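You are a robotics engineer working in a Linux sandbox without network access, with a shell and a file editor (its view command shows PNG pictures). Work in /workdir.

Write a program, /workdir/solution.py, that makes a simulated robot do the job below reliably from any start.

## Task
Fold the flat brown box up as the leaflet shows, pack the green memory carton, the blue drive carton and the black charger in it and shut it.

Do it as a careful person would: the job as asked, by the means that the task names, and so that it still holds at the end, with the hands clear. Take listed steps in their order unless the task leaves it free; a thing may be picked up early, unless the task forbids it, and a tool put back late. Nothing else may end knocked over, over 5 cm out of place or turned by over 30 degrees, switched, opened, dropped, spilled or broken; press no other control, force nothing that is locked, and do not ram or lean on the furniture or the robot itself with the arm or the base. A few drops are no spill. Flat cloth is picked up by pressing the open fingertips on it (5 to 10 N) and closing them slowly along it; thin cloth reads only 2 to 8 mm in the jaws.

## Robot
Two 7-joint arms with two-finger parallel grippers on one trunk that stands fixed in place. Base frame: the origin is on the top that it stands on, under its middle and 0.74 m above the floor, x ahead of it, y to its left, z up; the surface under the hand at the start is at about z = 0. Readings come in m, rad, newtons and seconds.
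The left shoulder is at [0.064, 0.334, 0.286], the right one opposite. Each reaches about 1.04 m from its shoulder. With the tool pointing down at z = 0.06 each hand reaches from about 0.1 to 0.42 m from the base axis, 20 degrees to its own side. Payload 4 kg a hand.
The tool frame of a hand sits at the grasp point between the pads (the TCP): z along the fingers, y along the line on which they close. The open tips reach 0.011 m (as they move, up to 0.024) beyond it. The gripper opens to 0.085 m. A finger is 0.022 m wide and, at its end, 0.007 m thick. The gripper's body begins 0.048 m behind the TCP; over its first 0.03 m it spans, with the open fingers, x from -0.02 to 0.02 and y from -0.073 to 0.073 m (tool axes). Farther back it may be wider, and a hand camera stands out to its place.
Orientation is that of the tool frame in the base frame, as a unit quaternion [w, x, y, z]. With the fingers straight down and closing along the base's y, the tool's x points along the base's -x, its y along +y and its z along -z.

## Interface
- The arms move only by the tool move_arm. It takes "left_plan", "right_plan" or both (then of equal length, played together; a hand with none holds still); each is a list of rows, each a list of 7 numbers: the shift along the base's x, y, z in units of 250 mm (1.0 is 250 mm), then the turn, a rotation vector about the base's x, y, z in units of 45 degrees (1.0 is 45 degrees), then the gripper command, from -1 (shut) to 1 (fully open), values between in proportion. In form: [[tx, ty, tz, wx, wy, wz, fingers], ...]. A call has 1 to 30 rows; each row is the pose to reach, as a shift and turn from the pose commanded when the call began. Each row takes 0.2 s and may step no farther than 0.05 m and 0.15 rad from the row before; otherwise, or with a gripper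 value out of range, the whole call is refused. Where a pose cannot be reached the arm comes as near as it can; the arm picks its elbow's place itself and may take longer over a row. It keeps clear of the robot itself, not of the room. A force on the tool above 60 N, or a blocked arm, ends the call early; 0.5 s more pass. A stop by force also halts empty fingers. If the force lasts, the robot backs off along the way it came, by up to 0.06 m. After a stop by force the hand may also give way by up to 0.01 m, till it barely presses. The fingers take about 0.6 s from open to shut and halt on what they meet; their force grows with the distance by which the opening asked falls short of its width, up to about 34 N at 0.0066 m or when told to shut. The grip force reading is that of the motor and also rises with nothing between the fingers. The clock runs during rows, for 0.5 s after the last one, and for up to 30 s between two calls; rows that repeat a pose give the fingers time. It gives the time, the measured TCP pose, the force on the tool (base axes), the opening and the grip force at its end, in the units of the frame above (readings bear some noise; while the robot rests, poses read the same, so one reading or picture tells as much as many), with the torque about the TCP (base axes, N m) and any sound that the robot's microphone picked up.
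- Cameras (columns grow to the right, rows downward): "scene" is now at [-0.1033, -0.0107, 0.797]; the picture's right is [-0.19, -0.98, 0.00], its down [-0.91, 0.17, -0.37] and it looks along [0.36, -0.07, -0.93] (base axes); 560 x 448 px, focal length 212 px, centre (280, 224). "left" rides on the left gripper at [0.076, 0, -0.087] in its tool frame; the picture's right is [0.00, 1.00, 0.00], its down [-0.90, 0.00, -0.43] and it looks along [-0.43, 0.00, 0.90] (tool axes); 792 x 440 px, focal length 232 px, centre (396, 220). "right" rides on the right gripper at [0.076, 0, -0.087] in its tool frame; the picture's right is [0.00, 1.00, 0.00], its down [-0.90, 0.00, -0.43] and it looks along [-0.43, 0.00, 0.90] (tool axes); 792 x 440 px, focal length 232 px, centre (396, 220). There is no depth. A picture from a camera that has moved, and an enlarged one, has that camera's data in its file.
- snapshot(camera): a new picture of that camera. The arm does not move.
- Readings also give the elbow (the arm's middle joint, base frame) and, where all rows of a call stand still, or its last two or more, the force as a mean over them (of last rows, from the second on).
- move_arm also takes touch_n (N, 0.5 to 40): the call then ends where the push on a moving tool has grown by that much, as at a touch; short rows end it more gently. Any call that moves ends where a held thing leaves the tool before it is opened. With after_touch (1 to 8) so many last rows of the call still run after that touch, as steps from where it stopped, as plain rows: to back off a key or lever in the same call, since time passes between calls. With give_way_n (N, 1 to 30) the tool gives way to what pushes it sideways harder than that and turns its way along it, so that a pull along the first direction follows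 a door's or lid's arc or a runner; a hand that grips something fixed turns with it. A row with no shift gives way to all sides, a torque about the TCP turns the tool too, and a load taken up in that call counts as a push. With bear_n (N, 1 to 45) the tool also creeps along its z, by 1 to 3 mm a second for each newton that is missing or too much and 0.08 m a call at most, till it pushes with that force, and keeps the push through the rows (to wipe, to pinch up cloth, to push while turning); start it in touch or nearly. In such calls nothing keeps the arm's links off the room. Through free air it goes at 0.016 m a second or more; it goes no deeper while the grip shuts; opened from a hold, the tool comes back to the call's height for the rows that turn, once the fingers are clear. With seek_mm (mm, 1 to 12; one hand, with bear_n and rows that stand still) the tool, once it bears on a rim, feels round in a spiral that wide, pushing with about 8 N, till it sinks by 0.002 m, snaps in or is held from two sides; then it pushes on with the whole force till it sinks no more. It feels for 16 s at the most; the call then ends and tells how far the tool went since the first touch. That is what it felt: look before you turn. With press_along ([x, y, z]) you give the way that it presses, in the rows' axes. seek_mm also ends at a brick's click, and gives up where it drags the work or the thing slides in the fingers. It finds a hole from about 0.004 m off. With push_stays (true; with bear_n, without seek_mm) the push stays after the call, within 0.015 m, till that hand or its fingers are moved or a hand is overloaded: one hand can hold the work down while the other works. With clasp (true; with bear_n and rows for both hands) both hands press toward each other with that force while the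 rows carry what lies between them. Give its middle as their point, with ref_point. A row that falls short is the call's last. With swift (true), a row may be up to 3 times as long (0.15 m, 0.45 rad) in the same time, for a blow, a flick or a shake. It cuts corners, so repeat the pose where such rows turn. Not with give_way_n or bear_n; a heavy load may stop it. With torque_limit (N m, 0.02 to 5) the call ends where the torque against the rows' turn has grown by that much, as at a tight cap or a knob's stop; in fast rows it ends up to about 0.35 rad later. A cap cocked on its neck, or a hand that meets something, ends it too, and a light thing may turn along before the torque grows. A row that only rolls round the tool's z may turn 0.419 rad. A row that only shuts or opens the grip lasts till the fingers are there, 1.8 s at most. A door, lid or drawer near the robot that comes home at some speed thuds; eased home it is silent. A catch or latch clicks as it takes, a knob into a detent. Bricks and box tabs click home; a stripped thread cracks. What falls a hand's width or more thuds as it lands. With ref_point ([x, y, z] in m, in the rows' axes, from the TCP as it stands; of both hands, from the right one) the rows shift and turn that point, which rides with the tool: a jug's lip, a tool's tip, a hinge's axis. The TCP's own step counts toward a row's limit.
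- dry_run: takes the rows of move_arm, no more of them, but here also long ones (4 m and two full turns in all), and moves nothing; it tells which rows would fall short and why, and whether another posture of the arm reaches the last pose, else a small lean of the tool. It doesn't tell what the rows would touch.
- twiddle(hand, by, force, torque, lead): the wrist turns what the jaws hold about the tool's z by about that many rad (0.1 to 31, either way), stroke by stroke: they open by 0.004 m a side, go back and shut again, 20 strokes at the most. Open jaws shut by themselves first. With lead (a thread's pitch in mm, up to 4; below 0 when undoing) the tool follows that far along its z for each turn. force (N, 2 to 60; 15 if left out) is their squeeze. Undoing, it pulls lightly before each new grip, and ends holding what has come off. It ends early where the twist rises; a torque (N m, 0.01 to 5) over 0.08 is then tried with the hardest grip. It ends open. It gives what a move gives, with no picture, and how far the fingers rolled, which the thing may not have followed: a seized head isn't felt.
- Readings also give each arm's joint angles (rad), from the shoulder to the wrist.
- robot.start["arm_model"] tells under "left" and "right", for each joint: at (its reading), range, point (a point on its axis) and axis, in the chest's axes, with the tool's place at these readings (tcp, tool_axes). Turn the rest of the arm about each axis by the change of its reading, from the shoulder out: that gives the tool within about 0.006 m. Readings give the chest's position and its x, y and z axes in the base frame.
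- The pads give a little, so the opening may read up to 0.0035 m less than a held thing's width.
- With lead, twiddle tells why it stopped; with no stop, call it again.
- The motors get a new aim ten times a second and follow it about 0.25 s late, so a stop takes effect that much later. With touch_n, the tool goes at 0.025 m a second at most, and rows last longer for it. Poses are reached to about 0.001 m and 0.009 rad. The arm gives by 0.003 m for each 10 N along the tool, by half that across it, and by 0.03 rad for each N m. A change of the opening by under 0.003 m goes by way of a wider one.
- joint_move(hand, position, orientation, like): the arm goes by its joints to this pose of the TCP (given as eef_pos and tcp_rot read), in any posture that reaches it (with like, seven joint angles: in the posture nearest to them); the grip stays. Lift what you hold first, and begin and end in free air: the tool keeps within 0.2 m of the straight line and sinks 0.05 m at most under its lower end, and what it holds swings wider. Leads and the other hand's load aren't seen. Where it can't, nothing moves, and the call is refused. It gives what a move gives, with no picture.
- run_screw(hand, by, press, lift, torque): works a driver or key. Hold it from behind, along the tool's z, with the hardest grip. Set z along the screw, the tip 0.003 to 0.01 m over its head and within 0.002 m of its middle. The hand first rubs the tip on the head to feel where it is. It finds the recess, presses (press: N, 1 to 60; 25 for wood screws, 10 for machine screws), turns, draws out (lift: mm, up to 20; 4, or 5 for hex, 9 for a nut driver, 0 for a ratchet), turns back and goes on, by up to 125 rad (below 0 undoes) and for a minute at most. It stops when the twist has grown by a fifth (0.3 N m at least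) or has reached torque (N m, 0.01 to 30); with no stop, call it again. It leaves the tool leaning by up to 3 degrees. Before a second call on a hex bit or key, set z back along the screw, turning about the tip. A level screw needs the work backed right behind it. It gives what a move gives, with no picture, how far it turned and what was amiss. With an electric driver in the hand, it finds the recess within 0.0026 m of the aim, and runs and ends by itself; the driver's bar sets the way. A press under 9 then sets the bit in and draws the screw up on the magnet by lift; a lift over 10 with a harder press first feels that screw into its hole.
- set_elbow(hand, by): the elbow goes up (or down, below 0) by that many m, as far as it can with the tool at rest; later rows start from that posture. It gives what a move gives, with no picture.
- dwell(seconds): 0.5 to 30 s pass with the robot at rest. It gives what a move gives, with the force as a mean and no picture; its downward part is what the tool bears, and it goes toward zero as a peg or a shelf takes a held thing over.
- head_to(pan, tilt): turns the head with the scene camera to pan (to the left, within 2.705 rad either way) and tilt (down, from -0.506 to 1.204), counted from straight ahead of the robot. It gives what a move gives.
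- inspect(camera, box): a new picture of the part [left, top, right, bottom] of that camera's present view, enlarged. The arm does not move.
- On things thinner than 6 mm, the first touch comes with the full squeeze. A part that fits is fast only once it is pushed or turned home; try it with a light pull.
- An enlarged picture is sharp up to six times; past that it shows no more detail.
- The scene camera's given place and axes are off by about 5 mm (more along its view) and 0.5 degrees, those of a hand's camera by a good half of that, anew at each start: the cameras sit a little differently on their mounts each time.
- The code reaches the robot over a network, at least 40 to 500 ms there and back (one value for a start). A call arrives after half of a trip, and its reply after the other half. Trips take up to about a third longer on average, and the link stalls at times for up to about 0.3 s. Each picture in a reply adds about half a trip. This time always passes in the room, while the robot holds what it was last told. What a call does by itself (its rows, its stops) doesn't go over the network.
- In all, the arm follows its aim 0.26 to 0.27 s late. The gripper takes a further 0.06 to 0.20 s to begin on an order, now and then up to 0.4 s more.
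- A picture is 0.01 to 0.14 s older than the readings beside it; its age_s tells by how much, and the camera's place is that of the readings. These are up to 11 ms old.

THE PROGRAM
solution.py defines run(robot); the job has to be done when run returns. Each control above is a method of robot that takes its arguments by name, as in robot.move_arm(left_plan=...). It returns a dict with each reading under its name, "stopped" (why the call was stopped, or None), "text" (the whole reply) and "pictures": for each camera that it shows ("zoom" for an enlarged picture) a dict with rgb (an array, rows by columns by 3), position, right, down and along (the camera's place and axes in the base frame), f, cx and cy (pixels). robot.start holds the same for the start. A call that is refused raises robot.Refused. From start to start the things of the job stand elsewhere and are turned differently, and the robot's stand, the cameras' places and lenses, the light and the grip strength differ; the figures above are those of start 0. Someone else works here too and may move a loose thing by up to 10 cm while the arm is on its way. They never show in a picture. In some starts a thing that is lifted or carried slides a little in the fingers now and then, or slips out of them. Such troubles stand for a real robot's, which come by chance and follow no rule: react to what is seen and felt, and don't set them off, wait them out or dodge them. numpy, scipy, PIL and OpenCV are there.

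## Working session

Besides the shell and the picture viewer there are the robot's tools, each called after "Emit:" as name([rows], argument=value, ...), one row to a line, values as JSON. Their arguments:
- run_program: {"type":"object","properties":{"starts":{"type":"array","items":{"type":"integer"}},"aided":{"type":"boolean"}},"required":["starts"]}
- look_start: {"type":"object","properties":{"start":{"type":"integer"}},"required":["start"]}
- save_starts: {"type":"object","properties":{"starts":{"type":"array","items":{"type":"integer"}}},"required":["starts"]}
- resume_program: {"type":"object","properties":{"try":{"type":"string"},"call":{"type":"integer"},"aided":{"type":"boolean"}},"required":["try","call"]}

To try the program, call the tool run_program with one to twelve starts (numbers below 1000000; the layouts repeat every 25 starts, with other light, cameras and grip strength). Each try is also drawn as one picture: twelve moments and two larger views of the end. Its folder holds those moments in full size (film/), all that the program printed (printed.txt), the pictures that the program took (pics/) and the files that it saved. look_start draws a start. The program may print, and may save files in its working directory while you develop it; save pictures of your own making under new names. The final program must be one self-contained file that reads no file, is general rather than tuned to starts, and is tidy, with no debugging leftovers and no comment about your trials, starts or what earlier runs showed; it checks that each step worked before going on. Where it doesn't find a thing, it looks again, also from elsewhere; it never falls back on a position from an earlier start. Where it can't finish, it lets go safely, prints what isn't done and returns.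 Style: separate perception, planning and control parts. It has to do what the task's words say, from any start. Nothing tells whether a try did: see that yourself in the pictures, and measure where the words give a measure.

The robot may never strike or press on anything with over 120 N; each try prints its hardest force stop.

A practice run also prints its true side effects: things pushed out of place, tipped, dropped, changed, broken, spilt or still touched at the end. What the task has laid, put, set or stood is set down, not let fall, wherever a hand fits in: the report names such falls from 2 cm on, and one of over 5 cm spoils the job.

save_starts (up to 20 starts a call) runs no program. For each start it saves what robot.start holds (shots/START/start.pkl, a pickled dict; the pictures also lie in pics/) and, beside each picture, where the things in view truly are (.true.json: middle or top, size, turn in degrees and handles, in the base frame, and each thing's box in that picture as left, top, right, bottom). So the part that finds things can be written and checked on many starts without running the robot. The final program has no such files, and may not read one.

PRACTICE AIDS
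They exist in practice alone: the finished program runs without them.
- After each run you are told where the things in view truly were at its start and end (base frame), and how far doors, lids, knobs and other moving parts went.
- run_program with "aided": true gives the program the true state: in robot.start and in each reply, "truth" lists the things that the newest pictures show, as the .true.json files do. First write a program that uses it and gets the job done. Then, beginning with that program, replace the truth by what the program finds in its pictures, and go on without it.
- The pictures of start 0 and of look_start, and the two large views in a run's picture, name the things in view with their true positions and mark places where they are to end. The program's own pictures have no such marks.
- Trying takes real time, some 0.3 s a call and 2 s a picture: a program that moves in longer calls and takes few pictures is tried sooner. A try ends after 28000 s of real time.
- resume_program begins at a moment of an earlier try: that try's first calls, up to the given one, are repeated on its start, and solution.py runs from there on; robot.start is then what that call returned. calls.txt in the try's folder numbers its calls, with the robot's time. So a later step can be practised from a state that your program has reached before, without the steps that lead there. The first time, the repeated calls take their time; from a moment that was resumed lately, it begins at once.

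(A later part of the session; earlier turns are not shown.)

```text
truly, parts that move: flat brown box lid flap turns from 90 (shut) to 0 (open) degrees: 0 at the start, 0 to 113.1 on the way, 65.5 at the end; flat brown box right lid wing turns from 90 (shut) to 0 (open) degrees: 0 at the start, -0.1 to 153.6 on the way, 90.7 at the end; flat brown box lid turns from 90 (shut) to 0 (open) degrees: -0 at the start, -0.4 to 2 on the way, -0.1 at the end; flat brown box right back ear turns from 90 (shut) to 0 (open) degrees: 0 at the start, -4.5 to 149.9 on the way, 86.9 at the end; flat brown box back wall turns from 90 (shut) to 0 (open) degrees: -0 at the start, -0.3 to 52.1 on the way, 39.2 at the end; flat brown box left lid wing turns from 90 (shut) to 0 (open) degrees: 0 at the start, 0 to 154.6 on the way, 91.2 at the end; hole punch lever turns from 0 (shut) to 16 (open) degrees: -0 at the start, -0 to -0 on the way, -0 at the end; flat brown box right side turns from 90 (shut) to 0 (open) degrees: 0 at the start, 0 to 136.6 on the way, 89.1 at the end
fold the right lid wing: the right lid wing stands at 14 degrees
DROP green [   1. -101.   95.] -> [  -1. -109.   32.] 31.0 36 #417
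pack the green memory carton: forced
pack the green memory carton: the green memory carton is not where it was
pack the green memory carton: the green memory carton is not where it was
pack the green memory carton: the green memory carton is not where it was
FAILED at 16

start 112: the program ran to its end; ended at 135 s after 65 calls; force stops 0; side effects: none; picture: runs/063_start112/film.png
truly, at the start (base frame, m): flat brown box middle [0.213, 0.012, 0.002], turned 103.0 degrees; green memory carton middle [0.285, -0.314, 0.009], turned -96.0 degrees; flat brown box inside top [0.211, 0.012, 0.003], turned 103.0 degrees; blue drive carton middle [-0.006, -0.224, 0.009], turned -120.0 degrees; black charger middle [0.32, 0.247, 0.012], turned 25.0 degrees; flat brown box inner wall middle [0.35, 0.044, 0.002], turned to 0.0 degrees (shut 90.0, open 0.0); flat brown box wall top middle [0.325, 0.038, 0.002], turned to -0.0 degrees (shut 90.0, open 0.0); flat brown box front wall middle [0.3, 0.032, 0.002], turned to -0.0 degrees (shut 90.0, open 0.0); flat brown box right front ear middle [0.275, 0.153, 0.002], turned to -0.0 degrees (shut 90.0, open 0.0); flat brown box left front ear middle [0.33, -0.088, 0.002], turned to -0.0 degrees (shut 90.0, open 0.0); flat brown box right side middle [0.185, 0.133, 0.002], turned to 0.0 degrees (shut 90.0, open 0.0); flat brown box left side middle [0.241, -0.109, 0.002], turned to 0.0 degrees (shut 90.0, open 0.0); flat brown box back wall middle [0.126, -0.008, 0.002], turned to -0.0 degrees (shut 90.0, open 0.0); flat brown box right back ear middle [0.099, 0.113, 0.002], turned to 0.0 degrees (shut 90.0, open 0.0)
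truly, at the end (base frame, m): flat brown box middle [0.213, 0.012, 0.002], turned 103.0 degrees; green memory carton middle [0.299, -0.376, 0.009], turned -90.0 degrees; flat brown box inside top [0.211, 0.012, 0.003], turned 103.0 degrees; blue drive carton middle [-0.006, -0.224, 0.009], turned -120.0 degrees; black charger middle [0.297, 0.338, 0.012], turned 27.0 degrees; flat brown box right front ear middle [0.275, 0.153, 0.002], turned to -0.0 degrees (shut 90.0, open 0.0); flat brown box left front ear middle [0.33, -0.088, 0.002], turned to -0.0 degrees (shut 90.0, open 0.0); flat brown box left side middle [0.241, -0.109, 0.002], turned to 0.0 degrees (shut 90.0, open 0.0); flat brown box right side middle [0.185, 0.133, 0.002], turned to 0.0 degrees (shut 90.0, open 0.0); flat brown box inner wall middle [0.35, 0.044, 0.002], turned to 0.0 degrees (shut 90.0, open 0.0); flat brown box wall top middle [0.325, 0.038, 0.002], turned to -0.0 degrees (shut 90.0, open 0.0); flat brown box front wall middle [0.3, 0.032, 0.002], turned to -0.0 degrees (shut 90.0, open 0.0); flat brown box left back ear middle [0.155, -0.129, 0.002], turned to 0.0 degrees (shut 90.0, open 0.0); flat brown box right back ear middle [0.099, 0.113, 0.002], turned to 0.0 degrees (shut 90.0, open 0.0); flat brown box left lid wing middle [0.067, -0.138, 0.002], turned to 0.0 degrees (shut 90.0, open 0.0); flat brown box back wall middle [0.126, -0.008, 0.002], turned to -0.0 degrees (shut 90.0, open 0.0)
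truly, parts that move: flat brown box inner wall turns from 90 (shut) to 0 (open) degrees: 0 at the start, 0 to 0 on the way, 0 at the end; flat brown box wall top turns from 90 (shut) to 0 (open) degrees: -0 at the start, -0 to -0 on the way, -0 at the end; flat brown box front wall turns from 90 (shut) to 0 (open) degrees: -0 at the start, -0 to -0 on the way, -0 at the end; flat brown box right front ear turns from 90 (shut) to 0 (open) degrees: -0 at the start, -0 to -0 on the way, -0 at the end; flat brown box left front ear turns from 90 (shut) to 0 (open) degrees: -0 at the start, -0 to -0 on the way, -0 at the end; flat brown box right side turns from 90 (shut) to 0 (open) degrees: 0 at the start, 0 to 0 on the way, 0 at the end; flat brown box left side turns from 90 (shut) to 0 (open) degrees: 0 at the start, 0 to 0 on the way, 0 at the end; flat brown box back wall turns from 90 (shut) to 0 (open) degrees: -0 at the start, -0 to -0 on the way, -0 at the end
clear the bench: the black charger is not square in the fingers
clear the bench: the fingers came down on something by the blue drive carton
clear the bench: the fingers came down on something by the blue drive carton
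clear the bench: the fingers came down on something by the blue drive carton
FAILED at 2

start 113: the program ran to its end; ended at 868 s after 440 calls; force stops 0; side effects: none; picture: runs/063_start113/film.png
truly, at the start (base frame, m): flat brown box middle [0.218, 0.1, 0.002], turned 119.0 degrees; green memory carton middle [0.207, -0.195, 0.009], turned -79.0 degrees; flat brown box inside top [0.216, 0.1, 0.003], turned 119.0 degrees; blue drive carton middle [0.007, -0.196, 0.009], turned 171.0 degrees; black charger middle [0.209, 0.35, 0.012], turned 156.0 degrees; flat brown box left front ear middle [0.359, 0.037, 0.002], turned to -0.0 degrees (shut 90.0, open 0.0); flat brown box left side middle [0.279, -0.008, 0.002], turned to 0.0 degrees (shut 90.0, open 0.0); flat brown box left back ear middle [0.201, -0.051, 0.002], turned to 0.0 degrees (shut 90.0, open 0.0); flat brown box inner wall middle [0.341, 0.169, 0.002], turned to -0.0 degrees (shut 90.0, open 0.0); flat brown box right front ear middle [0.238, 0.253, 0.002], turned to -0.0 degrees (shut 90.0, open 0.0); flat brown box wall top middle [0.319, 0.157, 0.002], turned to -0.0 degrees (shut 90.0, open 0.0); flat brown box front wall middle [0.296, 0.144, 0.002], turned to -0.0 degrees (shut 90.0, open 0.0); flat brown box left lid wing middle [0.12, -0.085, 0.002], turned to 0.0 degrees (shut 90.0, open 0.0); flat brown box right side middle [0.157, 0.209, 0.002], turned to 0.0 degrees (shut 90.0, open 0.0); flat brown box back wall middle [0.14, 0.057, 0.002], turned to -0.0 degrees (shut 90.0, open 0.0)
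truly, at the end (base frame, m): flat brown box middle [0.255, -0.115, 0.002], turned 0.0 degrees; green memory carton middle [0.201, -0.114, 0.012], turned 0.0 degrees; flat brown box inside top [0.255, -0.113, 0.003], turned 0.0 degrees; blue drive carton middle [0.267, -0.157, 0.043], turned 173.0 degrees; black charger middle [0.302, 0.348, 0.012], turned 90.0 degrees; flat brown box wall top middle [0.255, -0.178, 0.047], turned to 89.9 degrees (shut 90.0, open 0.0); flat brown box front wall middle [0.255, -0.182, 0.024], turned to 89.3 degrees (shut 90.0, open 0.0); flat brown box inner wall middle [0.255, -0.175, 0.024], turned to 89.2 degrees (shut 90.0, open 0.0); flat brown box lid flap middle [0.254, 0.076, 0.126], turned to 65.5 degrees (shut 90.0, open 0.0); flat brown box right side middle [0.356, -0.115, 0.024], turned to 90.2 degrees (shut 90.0, open 0.0); flat brown box right lid wing middle [0.351, 0.026, 0.084], turned to 92.5 degrees (shut 90.0, open 0.0); flat brown box right back ear middle [0.331, -0.05, 0.024], turned to 86.5 degrees (shut 90.0, open 0.0); flat brown box lid middle [0.254, 0.034, 0.07], turned to -0.2 degrees (shut 90.0, open 0.0); flat brown box left side middle [0.153, -0.115, 0.024], turned to 89.2 degrees (shut 90.0, open 0.0); screw rack middle [0.19, -0.455, 0.007], turned 90.0 degrees; flat brown box back wall middle [0.255, -0.031, 0.016], turned to 39.8 degrees (shut 90.0, open 0.0)
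truly, parts that move: flat brown box left front ear turns from 90 (shut) to 0 (open) degrees: -0 at the start, -7.9 to 145.5 on the way, 89.6 at the end; flat brown box left side turns from 90 (shut) to 0 (open) degrees: 0 at the start, 0 to 138.2 on the way, 89.2 at the end; flat brown box left back ear turns from 90 (shut) to 0 (open) degrees: 0 at the start, -7.9 to 149.3 on the way, 86.3 at the end; flat brown box inner wall turns from 90 (shut) to 0 (open) degrees: -0 at the start, -6.5 to 109.1 on the way, 89.2 at the end; flat brown box right front ear turns from 90 (shut) to 0 (open) degrees: -0 at the start, -6.6 to 144.7 on the way, 89.6 at the end; flat brown box wall top turns from 90 (shut) to 0 (open) degrees: -0 at the start, -0 to 99.1 on the way, 89.9 at the end; flat brown box front wall turns from 90 (shut) to 0 (open) degrees: -0 at the start, -0.2 to 91 on the way, 89.3 at the end; flat brown box left lid wing turns from 90 (shut) to 0 (open) degrees: 0 at the start, 0 to 153.5 on the way, 90.4 at the end
pack the green memory carton: the fingers came down on something by the green memory carton
DROP green [-50.  -8.  96.] -> [-46. -14.  12.] 1.0 0 #384
pack the green memory carton: forced
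DROP blue  [  8. -49.  95.] -> [ 11. -42.  43.] 173.0 44 #413
pack the blue drive carton: forced
pack the blue drive carton: the blue drive carton is not where it was
pack the blue drive carton: the blue drive carton is not where it was
pack the blue drive carton: the blue drive carton is not where it was
FAILED at 17

start 114: the program ran to its end; ended at 741 s after 400 calls; force stops 0; side effects: none; picture: runs/063_start114/film.png
truly, at the start (base frame, m): flat brown box middle [0.272, -0.079, 0.002], turned 107.0 degrees; green memory carton middle [0.312, -0.386, 0.009], turned -157.0 degrees; flat brown box inside top [0.271, -0.079, 0.003], turned 107.0 degrees; blue drive carton middle [0.193, -0.363, 0.009], turned -112.0 degrees; black charger middle [0.165, 0.221, 0.012], turned -81.0 degrees; flat brown box inner wall middle [0.407, -0.038, 0.002], turned to -0.0 degrees (shut 90.0, open 0.0); flat brown box wall top middle [0.383, -0.045, 0.002], turned to -0.0 degrees (shut 90.0, open 0.0); flat brown box front wall middle [0.358, -0.053, 0.002], turned to -0.0 degrees (shut 90.0, open 0.0); flat brown box left front ear middle [0.396, -0.171, 0.002], turned to -0.0 degrees (shut 90.0, open 0.0); screw rack middle [0.24, -0.605, 0.007], turned 90.0 degrees; small screwdriver middle [0.12, -0.589, 0.076], turned 90.0 degrees; flat brown box right front ear middle [0.324, 0.067, 0.002], turned to -0.0 degrees (shut 90.0, open 0.0); flat brown box left side middle [0.309, -0.198, 0.002], turned to 0.0 degrees (shut 90.0, open 0.0)
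truly, at the end (base frame, m): flat brown box middle [0.241, -0.039, 0.002], turned -1.0 degrees; green memory carton middle [0.3, -0.376, 0.009], turned -90.0 degrees; flat brown box inside top [0.241, -0.038, 0.003], turned -1.0 degrees; blue drive carton middle [0.304, -0.446, 0.009], turned -90.0 degrees; black charger middle [0.301, 0.308, 0.012], turned -90.0 degrees; flat brown box lid flap middle [0.245, 0.213, 0.002], turned to -0.0 degrees (shut 90.0, open 0.0); flat brown box wall top middle [0.239, -0.134, 0.04], turned to 33.9 degrees (shut 90.0, open 0.0); flat brown box right front ear middle [0.316, -0.105, 0.028], turned to 86.6 degrees (shut 90.0, open 0.0); flat brown box inner wall middle [0.239, -0.114, 0.052], turned to 72.2 degrees (shut 90.0, open 0.0); flat brown box right lid wing middle [0.357, 0.135, 0.002], turned to 0.0 degrees (shut 90.0, open 0.0); flat brown box front wall middle [0.239, -0.12, 0.019], turned to 51.2 degrees (shut 90.0, open 0.0); flat brown box lid middle [0.243, 0.134, 0.002], turned to -0.2 degrees (shut 90.0, open 0.0); flat brown box right side middle [0.345, -0.041, 0.024], turned to 82.2 degrees (shut 90.0, open 0.0); flat brown box right back ear middle [0.321, 0.026, 0.027], turned to 82.6 degrees (shut 90.0, open 0.0); flat brown box left front ear middle [0.163, -0.104, 0.028], turned to 85.3 degrees (shut 90.0, open 0.0); flat brown box back wall middle [0.242, 0.05, 0.002], turned to 0.1 degrees (shut 90.0, open 0.0)
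truly, parts that move: flat brown box inner wall turns from 90 (shut) to 0 (open) degrees: -0 at the start, -0.2 to 123.1 on the way, 72.2 at the end; flat brown box wall top turns from 90 (shut) to 0 (open) degrees: -0 at the start, -0 to 60 on the way, 33.9 at the end; flat brown box front wall turns from 90 (shut) to 0 (open) degrees: -0 at the start, -0.2 to 92.3 on the way, 51.2 at the end; flat brown box left front ear turns from 90 (shut) to 0 (open) degrees: -0 at the start, -4.7 to 145.9 on the way, 85.3 at the end; flat brown box right front ear turns from 90 (shut) to 0 (open) degrees: -0 at the start, -7.2 to 148.8 on the way, 86.6 at the end; flat brown box left side turns from 90 (shut) to 0 (open) degrees: 0 at the start, 0 to 136.7 on the way, 81.5 at the end; flat brown box left back ear turns from 90 (shut) to 0 (open) degrees: 0 at the start, -4.7 to 151.5 on the way, 88.1 at the end; flat brown box left lid wing turns from 90 (shut) to 0 (open) degrees: 0 at the start, 0 to 0 on the way, 0 at the end
roll the inner wall over and latch it: the tabs did not click home
roll the inner wall over and latch it: the tabs did not click home
roll the inner wall over and latch it: the tabs did not click home
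roll the inner wall over and latch it: the tabs did not click home
FAILED at 10

start 115: the program ran to its end; ended at 683 s after 315 calls; force stops 0; side effects: none; picture: runs/063_start115/film.png
truly, at the start (base frame, m): flat brown box middle [0.277, -0.064, 0.002], turned 74.0 degrees; green memory carton middle [0.294, -0.274, 0.009], turned 73.0 degrees; flat brown box inside top [0.276, -0.064, 0.003], turned 74.0 degrees; blue drive carton middle [0.194, -0.353, 0.009], turned 105.0 degrees; black charger middle [0.104, 0.192, 0.012], turned -105.0 degrees; flat brown box inner wall middle [0.413, -0.103, 0.002], turned to -0.0 degrees (shut 90.0, open 0.0); flat brown box wall top middle [0.388, -0.096, 0.002], turned to -0.0 degrees (shut 90.0, open 0.0); flat brown box right front ear middle [0.399, 0.03, 0.002], turned to -0.0 degrees (shut 90.0, open 0.0); flat brown box front wall middle [0.363, -0.089, 0.002], turned to -0.0 degrees (shut 90.0, open 0.0); screw rack middle [0.24, -0.605, 0.007], turned 90.0 degrees; small screwdriver middle [0.12, -0.589, 0.076], turned 90.0 degrees; flat brown box left front ear middle [0.332, -0.209, 0.002], turned to -0.0 degrees (shut 90.0, open 0.0); flat brown box right side middle [0.311, 0.055, 0.002], turned to 0.0 degrees (shut 90.0, open 0.0); flat brown box left side middle [0.243, -0.184, 0.002], turned to 0.0 degrees (shut 90.0, open 0.0); flat brown box right back ear middle [0.226, 0.079, 0.002], turned to 0.0 degrees (shut 90.0, open 0.0)
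truly, at the end (base frame, m): flat brown box middle [0.252, -0.118, 0.002], turned 0.0 degrees; green memory carton middle [0.303, -0.377, 0.009], turned 90.0 degrees; flat brown box inside top [0.252, -0.116, 0.003], turned 0.0 degrees; blue drive carton middle [0.297, -0.445, 0.009], turned 90.0 degrees; black charger middle [0.299, 0.305, 0.012], turned -90.0 degrees; flat brown box wall top middle [0.253, -0.181, 0.047], turned to 89.4 degrees (shut 90.0, open 0.0); flat brown box lid flap middle [0.25, 0.115, 0.085], turned to 0.4 degrees (shut 90.0, open 0.0); flat brown box front wall middle [0.253, -0.184, 0.024], turned to 89.3 degrees (shut 90.0, open 0.0); flat brown box inner wall middle [0.253, -0.177, 0.025], turned to 89.7 degrees (shut 90.0, open 0.0); flat brown box right side middle [0.354, -0.117, 0.024], turned to 89.7 degrees (shut 90.0, open 0.0); flat brown box right lid wing middle [0.365, 0.048, 0.051], turned to 0.1 degrees (shut 90.0, open 0.0); flat brown box right back ear middle [0.328, -0.053, 0.024], turned to 87.8 degrees (shut 90.0, open 0.0); flat brown box lid middle [0.251, 0.044, 0.05], turned to -0.9 degrees (shut 90.0, open 0.0); flat brown box left side middle [0.15, -0.118, 0.024], turned to 89.1 degrees (shut 90.0, open 0.0); flat brown box back wall middle [0.251, -0.031, 0.012], turned to 27.4 degrees (shut 90.0, open 0.0); flat brown box left back ear middle [0.175, -0.053, 0.024], turned to 86.2 degrees (shut 90.0, open 0.0)
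truly, parts that move: flat brown box inner wall turns from 90 (shut) to 0 (open) degrees: -0 at the start, -6.7 to 109.2 on the way, 89.7 at the end; flat brown box wall top turns from 90 (shut) to 0 (open) degrees: -0 at the start, -0 to 99.1 on the way, 89.4 at the end; flat brown box right front ear turns from 90 (shut) to 0 (open) degrees: -0 at the start, -6.2 to 153.2 on the way, 89.6 at the end; flat brown box front wall turns from 90 (shut) to 0 (open) degrees: -0 at the start, -0.2 to 91.3 on the way, 89.3 at the end; flat brown box left front ear turns from 90 (shut) to 0 (open) degrees: -0 at the start, -1.5 to 151.7 on the way, 89.6 at the end; flat brown box right side turns from 90 (shut) to 0 (open) degrees: 0 at the start, 0 to 137.4 on the way, 89.7 at the end; flat brown box left side turns from 90 (shut) to 0 (open) degrees: 0 at the start, 0 to 135 on the way, 89.1 at the end; flat brown box right back ear turns from 90 (shut) to 0 (open) degrees: 0 at the start, -6.2 to 151.7 on the way, 87.8 at the end
fold up the back wall: the tray has fallen back
fold up the back wall: the box has moved
fold up the back wall: the box has moved
fold up the back wall: the box has moved
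FAILED at 11

start 116: the program ran to its end; ended at 692 s after 399 calls; force stops 0; side effects: none; picture: runs/063_start116/film.png
truly, at the start (base frame, m): flat brown box middle [0.248, -0.078, 0.002], turned 62.0 degrees; green memory carton middle [0.166, -0.291, 0.009], turned -49.0 degrees; flat brown box inside top [0.247, -0.077, 0.003], turned 62.0 degrees; blue drive carton middle [0.009, -0.194, 0.009], turned -44.0 degrees; black charger middle [0.197, 0.227, 0.012], turned 13.0 degrees; flat brown box right front ear middle [0.387, -0.011, 0.002], turned to -0.0 degrees (shut 90.0, open 0.0); flat brown box inner wall middle [0.373, -0.143, 0.002], turned to -0.0 degrees (shut 90.0, open 0.0); flat brown box wall top middle [0.35, -0.131, 0.002], turned to -0.0 degrees (shut 90.0, open 0.0); flat brown box right side middle [0.306, 0.032, 0.002], turned to 0.0 degrees (shut 90.0, open 0.0); flat brown box front wall middle [0.327, -0.119, 0.002], turned to -0.0 degrees (shut 90.0, open 0.0); flat brown box left front ear middle [0.272, -0.231, 0.002], turned to -0.0 degrees (shut 90.0, open 0.0); flat brown box right back ear middle [0.227, 0.073, 0.002], turned to 0.0 degrees (shut 90.0, open 0.0)
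truly, at the end (base frame, m): flat brown box middle [0.238, -0.041, 0.002], turned 0.0 degrees; green memory carton middle [0.299, -0.377, 0.009], turned -90.0 degrees; flat brown box inside top [0.238, -0.039, 0.003], turned 0.0 degrees; blue drive carton middle [0.333, -0.446, 0.009], turned -88.0 degrees; black charger middle [0.302, 0.308, 0.012], turned 90.0 degrees; flat brown box lid flap middle [0.239, 0.212, 0.002], turned to -0.0 degrees (shut 90.0, open 0.0); flat brown box right lid wing middle [0.353, 0.134, 0.002], turned to 0.0 degrees (shut 90.0, open 0.0); flat brown box wall top middle [0.237, -0.135, 0.041], turned to 33.9 degrees (shut 90.0, open 0.0); flat brown box right front ear middle [0.314, -0.107, 0.028], turned to 84.8 degrees (shut 90.0, open 0.0); flat brown box inner wall middle [0.237, -0.115, 0.052], turned to 72.2 degrees (shut 90.0, open 0.0); flat brown box front wall middle [0.237, -0.122, 0.019], turned to 52.2 degrees (shut 90.0, open 0.0); flat brown box lid middle [0.239, 0.132, 0.002], turned to -0.0 degrees (shut 90.0, open 0.0); flat brown box right side middle [0.343, -0.042, 0.024], turned to 81.9 degrees (shut 90.0, open 0.0); flat brown box right back ear middle [0.318, 0.024, 0.027], turned to 85.3 degrees (shut 90.0, open 0.0); flat brown box left front ear middle [0.161, -0.106, 0.028], turned to 85.4 degrees (shut 90.0, open 0.0); flat brown box back wall middle [0.238, 0.048, 0.002], turned to 0.0 degrees (shut 90.0, open 0.0)
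truly, parts that move: flat brown box right front ear turns from 90 (shut) to 0 (open) degrees: -0 at the start, -6.8 to 146.3 on the way, 84.8 at the end; flat brown box inner wall turns from 90 (shut) to 0 (open) degrees: -0 at the start, -0 to 123.9 on the way, 72.2 at the end; flat brown box wall top turns from 90 (shut) to 0 (open) degrees: -0 at the start, -0 to 60 on the way, 33.9 at the end; flat brown box right side turns from 90 (shut) to 0 (open) degrees: 0 at the start, 0 to 137.7 on the way, 81.9 at the end; flat brown box front wall turns from 90 (shut) to 0 (open) degrees: -0 at the start, -0.2 to 92 on the way, 52.2 at the end; flat brown box left front ear turns from 90 (shut) to 0 (open) degrees: -0 at the start, -3.5 to 147.1 on the way, 85.4 at the end; flat brown box right back ear turns from 90 (shut) to 0 (open) degrees: 0 at the start, -6.8 to 149.6 on the way, 85.3 at the end; flat brown box left side turns from 90 (shut) to 0 (open) degrees: 0 at the start, 0 to 136.1 on the way, 81.1 at the end
roll the inner wall over and latch it: the tabs did not click home
roll the inner wall over and latch it: the tabs did not click home
roll the inner wall over and latch it: the tabs did not click home
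roll the inner wall over and latch it: the tabs did not click home
FAILED at 10

start 117: the program ran to its end; ended at 121 s after 53 calls; force stops 0; side effects: none; picture: runs/063_start117/film.png
truly, at the start (base frame, m): flat brown box middle [0.207, 0.038, 0.002], turned 69.0 degrees; green memory carton middle [0.157, -0.302, 0.009], turned -159.0 degrees; flat brown box inside top [0.205, 0.039, 0.003], turned 69.0 degrees; blue drive carton middle [0.088, -0.147, 0.009], turned -3.0 degrees; black charger middle [0.227, 0.266, 0.012], turned -150.0 degrees; flat brown box right front ear middle [0.337, 0.12, 0.002], turned to -0.0 degrees (shut 90.0, open 0.0); flat brown box inner wall middle [0.338, -0.013, 0.002], turned to -0.0 degrees (shut 90.0, open 0.0); flat brown box wall top middle [0.314, -0.004, 0.002], turned to -0.0 degrees (shut 90.0, open 0.0); flat brown box front wall middle [0.29, 0.006, 0.002], turned to -0.0 degrees (shut 90.0, open 0.0); flat brown box right side middle [0.252, 0.154, 0.002], turned to 0.0 degrees (shut 90.0, open 0.0); flat brown box right back ear middle [0.169, 0.186, 0.002], turned to 0.0 degrees (shut 90.0, open 0.0); flat brown box left front ear middle [0.247, -0.111, 0.002], turned to -0.0 degrees (shut 90.0, open 0.0); flat brown box back wall middle [0.124, 0.071, 0.002], turned to -0.0 degrees (shut 90.0, open 0.0); flat brown box left side middle [0.161, -0.077, 0.002], turned to 0.0 degrees (shut 90.0, open 0.0)
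truly, at the end (base frame, m): flat brown box middle [0.207, 0.038, 0.002], turned 69.0 degrees; green memory carton middle [0.157, -0.302, 0.009], turned -159.0 degrees; flat brown box inside top [0.205, 0.039, 0.003], turned 69.0 degrees; blue drive carton middle [0.088, -0.147, 0.009], turned -3.0 degrees; black charger middle [0.304, 0.308, 0.012], turned -90.0 degrees; flat brown box right front ear middle [0.337, 0.12, 0.002], turned to -0.0 degrees (shut 90.0, open 0.0); flat brown box right side middle [0.252, 0.154, 0.002], turned to 0.0 degrees (shut 90.0, open 0.0); flat brown box left front ear middle [0.247, -0.111, 0.002], turned to -0.0 degrees (shut 90.0, open 0.0); flat brown box right back ear middle [0.169, 0.186, 0.002], turned to 0.0 degrees (shut 90.0, open 0.0); flat brown box inner wall middle [0.338, -0.013, 0.002], turned to -0.0 degrees (shut 90.0, open 0.0); flat brown box wall top middle [0.314, -0.004, 0.002], turned to -0.0 degrees (shut 90.0, open 0.0); flat brown box front wall middle [0.29, 0.006, 0.002], turned to -0.0 degrees (shut 90.0, open 0.0); flat brown box left side middle [0.161, -0.077, 0.002], turned to 0.0 degrees (shut 90.0, open 0.0); flat brown box right lid wing middle [0.084, 0.209, 0.002], turned to 0.0 degrees (shut 90.0, open 0.0); flat brown box back wall middle [0.124, 0.071, 0.002], turned to -0.0 degrees (shut 90.0, open 0.0); screw rack middle [0.19, -0.555, 0.007], turned 90.0 degrees
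truly, parts that move: flat brown box right front ear turns from 90 (shut) to 0 (open) degrees: -0 at the start, -0 to -0 on the way, -0 at the end; flat brown box inner wall turns from 90 (shut) to 0 (open) degrees: -0 at the start, -0 to -0 on the way, -0 at the end; flat brown box wall top turns from 90 (shut) to 0 (open) degrees: -0 at the start, -0 to -0 on the way, -0 at the end; flat brown box front wall turns from 90 (shut) to 0 (open) degrees: -0 at the start, -0 to -0 on the way, -0 at the end; flat brown box right side turns from 90 (shut) to 0 (open) degrees: 0 at the start, 0 to 0 on the way, 0 at the end; flat brown box right back ear turns from 90 (shut) to 0 (open) degrees: 0 at the start, 0 to 0 on the way, 0 at the end; flat brown box left front ear turns from 90 (shut) to 0 (open) degrees: -0 at the start, -0 to -0 on the way, -0 at the end; flat brown box back wall turns from 90 (shut) to 0 (open) degrees: -0 at the start, -0 to -0 on the way, -0 at the end
clear the bench: a move was stopped: stopped in row 13 (right hand): the arm was blocked (arm near the robot's body); the commanded pose is now the measured one
clear the bench: a move was stopped: stopped in row 14 (right hand): the arm was blocked (arm near the robot's body); the commanded pose is now the measured one
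clear the bench: a move was stopped: stopped in row 14 (right hand): the arm was blocked (arm near the robot's body); the commanded pose is now the measured one
clear the bench: a move was stopped: stopped in row 14 (right hand): the arm was blocked (arm near the robot's body); the commanded pose is now the measured one
FAILED at 2

start 118: the program ran to its end; ended at 652 s after 289 calls; force stops 0; side effects: spares box inner is still touched; picture: runs/063_start118/film.png
truly, at the start (base frame, m): flat brown box middle [0.156, -0.06, 0.002], turned -95.0 degrees; green memory carton middle [0.163, 0.216, 0.009], turned 134.0 degrees; flat brown box inside top [0.157, -0.06, 0.003], turned -95.0 degrees; blue drive carton middle [0.175, 0.363, 0.009], turned 102.0 degrees; black charger middle [0.169, -0.266, 0.012], turned -64.0 degrees; leaflet middle [0.532, -0.068, 0.133], turned -92.0 degrees; flat brown box lid flap middle [0.408, -0.082, 0.002], turned to 0.0 degrees (shut 90.0, open 0.0); flat brown box lid middle [0.328, -0.075, 0.002], turned to -0.0 degrees (shut 90.0, open 0.0); flat brown box right lid wing middle [0.321, -0.188, 0.002], turned to 0.0 degrees (shut 90.0, open 0.0); flat brown box left lid wing middle [0.341, 0.038, 0.002], turned to 0.0 degrees (shut 90.0, open 0.0); flat brown box back wall middle [0.245, -0.068, 0.002], turned to -0.0 degrees (shut 90.0, open 0.0); flat brown box right back ear middle [0.233, -0.191, 0.002], turned to 0.0 degrees (shut 90.0, open 0.0); duct tape middle [0.53, 0.41, 0.024], turned -90.0 degrees; flat brown box left back ear middle [0.254, 0.056, 0.002], turned to 0.0 degrees (shut 90.0, open 0.0); rubber stamp middle [0.56, -0.35, 0.039], turned -110.0 degrees; flat brown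 box left side middle [0.166, 0.064, 0.002], turned to 0.0 degrees (shut 90.0, open 0.0)
truly, at the end (base frame, m): flat brown box middle [0.376, 0.172, 0.106], turned 178.0 degrees; green memory carton middle [0.298, 0.45, 0.009], turned 90.0 degrees; flat brown box inside top [0.376, 0.17, 0.107], turned 178.0 degrees; blue drive carton middle [0.294, 0.373, 0.009], turned 90.0 degrees; black charger middle [0.302, -0.309, 0.012], turned -90.0 degrees; flat brown box inner wall middle [0.36, 0.271, 0.169], turned to 12.5 degrees (shut 90.0, open 0.0); flat brown box wall top middle [0.367, 0.272, 0.145], turned to 37.3 degrees (shut 90.0, open 0.0); flat brown box front wall middle [0.372, 0.255, 0.127], turned to 38.5 degrees (shut 90.0, open 0.0); flat brown box left front ear middle [0.443, 0.232, 0.159], turned to 87.3 degrees (shut 90.0, open 0.0); flat brown box right front ear middle [0.296, 0.238, 0.115], turned to 83.0 degrees (shut 90.0, open 0.0); flat brown box left side middle [0.471, 0.167, 0.157], turned to 80.6 degrees (shut 90.0, open 0.0); flat brown box right side middle [0.27, 0.173, 0.098], turned to 82.7 degrees (shut 90.0, open 0.0); flat brown box left back ear middle [0.446, 0.101, 0.148], turned to 81.1 degrees (shut 90.0, open 0.0); flat brown box right back ear middle [0.293, 0.107, 0.102], turned to 85.3 degrees (shut 90.0, open 0.0); flat brown box back wall middle [0.376, 0.083, 0.098], turned to -0.4 degrees (shut 90.0, open 0.0); flat brown box lid flap middle [0.376, -0.08, 0.083], turned to 0.0 degrees (shut 90.0, open 0.0)
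truly, parts that move: flat brown box lid flap turns from 90 (shut) to 0 (open) degrees: 0 at the start, 0 to 0 on the way, 0 at the end; flat brown box lid turns from 90 (shut) to 0 (open) degrees: -0 at the start, -0.2 to -0 on the way, -0 at the end; flat brown box right lid wing turns from 90 (shut) to 0 (open) degrees: 0 at the start, 0 to 0 on the way, 0 at the end; flat brown box left lid wing turns from 90 (shut) to 0 (open) degrees: 0 at the start, 0 to 0 on the way, 0 at the end; flat brown box back wall turns from 90 (shut) to 0 (open) degrees: -0 at the start, -0.5 to 2 on the way, -0.4 at the end; flat brown box right back ear turns from 90 (shut) to 0 (open) degrees: 0 at the start, -10 to 147.8 on the way, 85.3 at the end; flat brown box left back ear turns from 90 (shut) to 0 (open) degrees: 0 at the start, -2.5 to 151.2 on the way, 81.1 at the end; flat brown box left side turns from 90 (shut) to 0 (open) degrees: 0 at the start, 0 to 135.6 on the way, 80.6 at the end
fold up the left side: the left hand did not find the card where it meant to hold it
roll the inner wall over and latch it: the box does not look as it should
roll the inner wall over and latch it: the box does not look as it should
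roll the inner wall over and latch it: the box does not look as it should
roll the inner wall over and latch it: the box does not look as it should
FAILED at 10
```

```bash
cd /workdir && ls && wc -l src/*.py && cat build.sh r.sh lg.sh && cat dev/cfg.py && ls tries 2>/dev/null | tail -30
```

```text
build.sh
dev
lg.sh
main.py
pics
r.sh
runs
shots
solution.py
src
start0
state
  274 src/1_geometry.py
  415 src/2_perception.py
  413 src/3_planning.py
  195 src/4_control.py
  592 src/5_job.py
 1889 total
#!/bin/bash
# ./build.sh [hook file]
cd /workdir; cat src/1_geometry.py src/2_perception.py src/3_planning.py src/4_control.py src/5_job.py > main.py
cp main.py solution.py; [ -n "$1" ] && cat dev/hook_base.py "$@" >> solution.py; python3 -c "import ast;ast.parse(open('solution.py').read())"
#!/bin/bash
# ./r.sh RUN STEP [STOP] [TRIES] : build for a resume; prints the call number.   ./r.sh - 0 STOP TRIES : from the start
cd /workdir
if [ "$1" = "-" ]; then echo "RESUME=None; STOP=${3:-None}; TRIES=${4:-1}" > dev/cfg.py
else R=$(basename $(ls -d runs/$1*|head -1)); echo "RESUME=('$R',$2); STOP=${3:-None}; TRIES=${4:-1}" > dev/cfg.py
python3 -c "import pickle;print('$R call',pickle.load(open('runs/$R/state/%02d.pkl'%$2,'rb'))['n'])"; fi
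./build.sh dev/hook_job.py
#!/bin/bash
# ./lg.sh RUNDIR from_step [nlines]
awk -v s="[$2]" 'index($0,s)==1{p=1} p' /workdir/runs/$1/log.txt | head -${3:-40} | cut -c1-${4:-170} | sed 's/ move / /; s/the commanded pose.*//; s/  */ /g'
RESUME=None; STOP=None; TRIES=4
DROP=0.6
```

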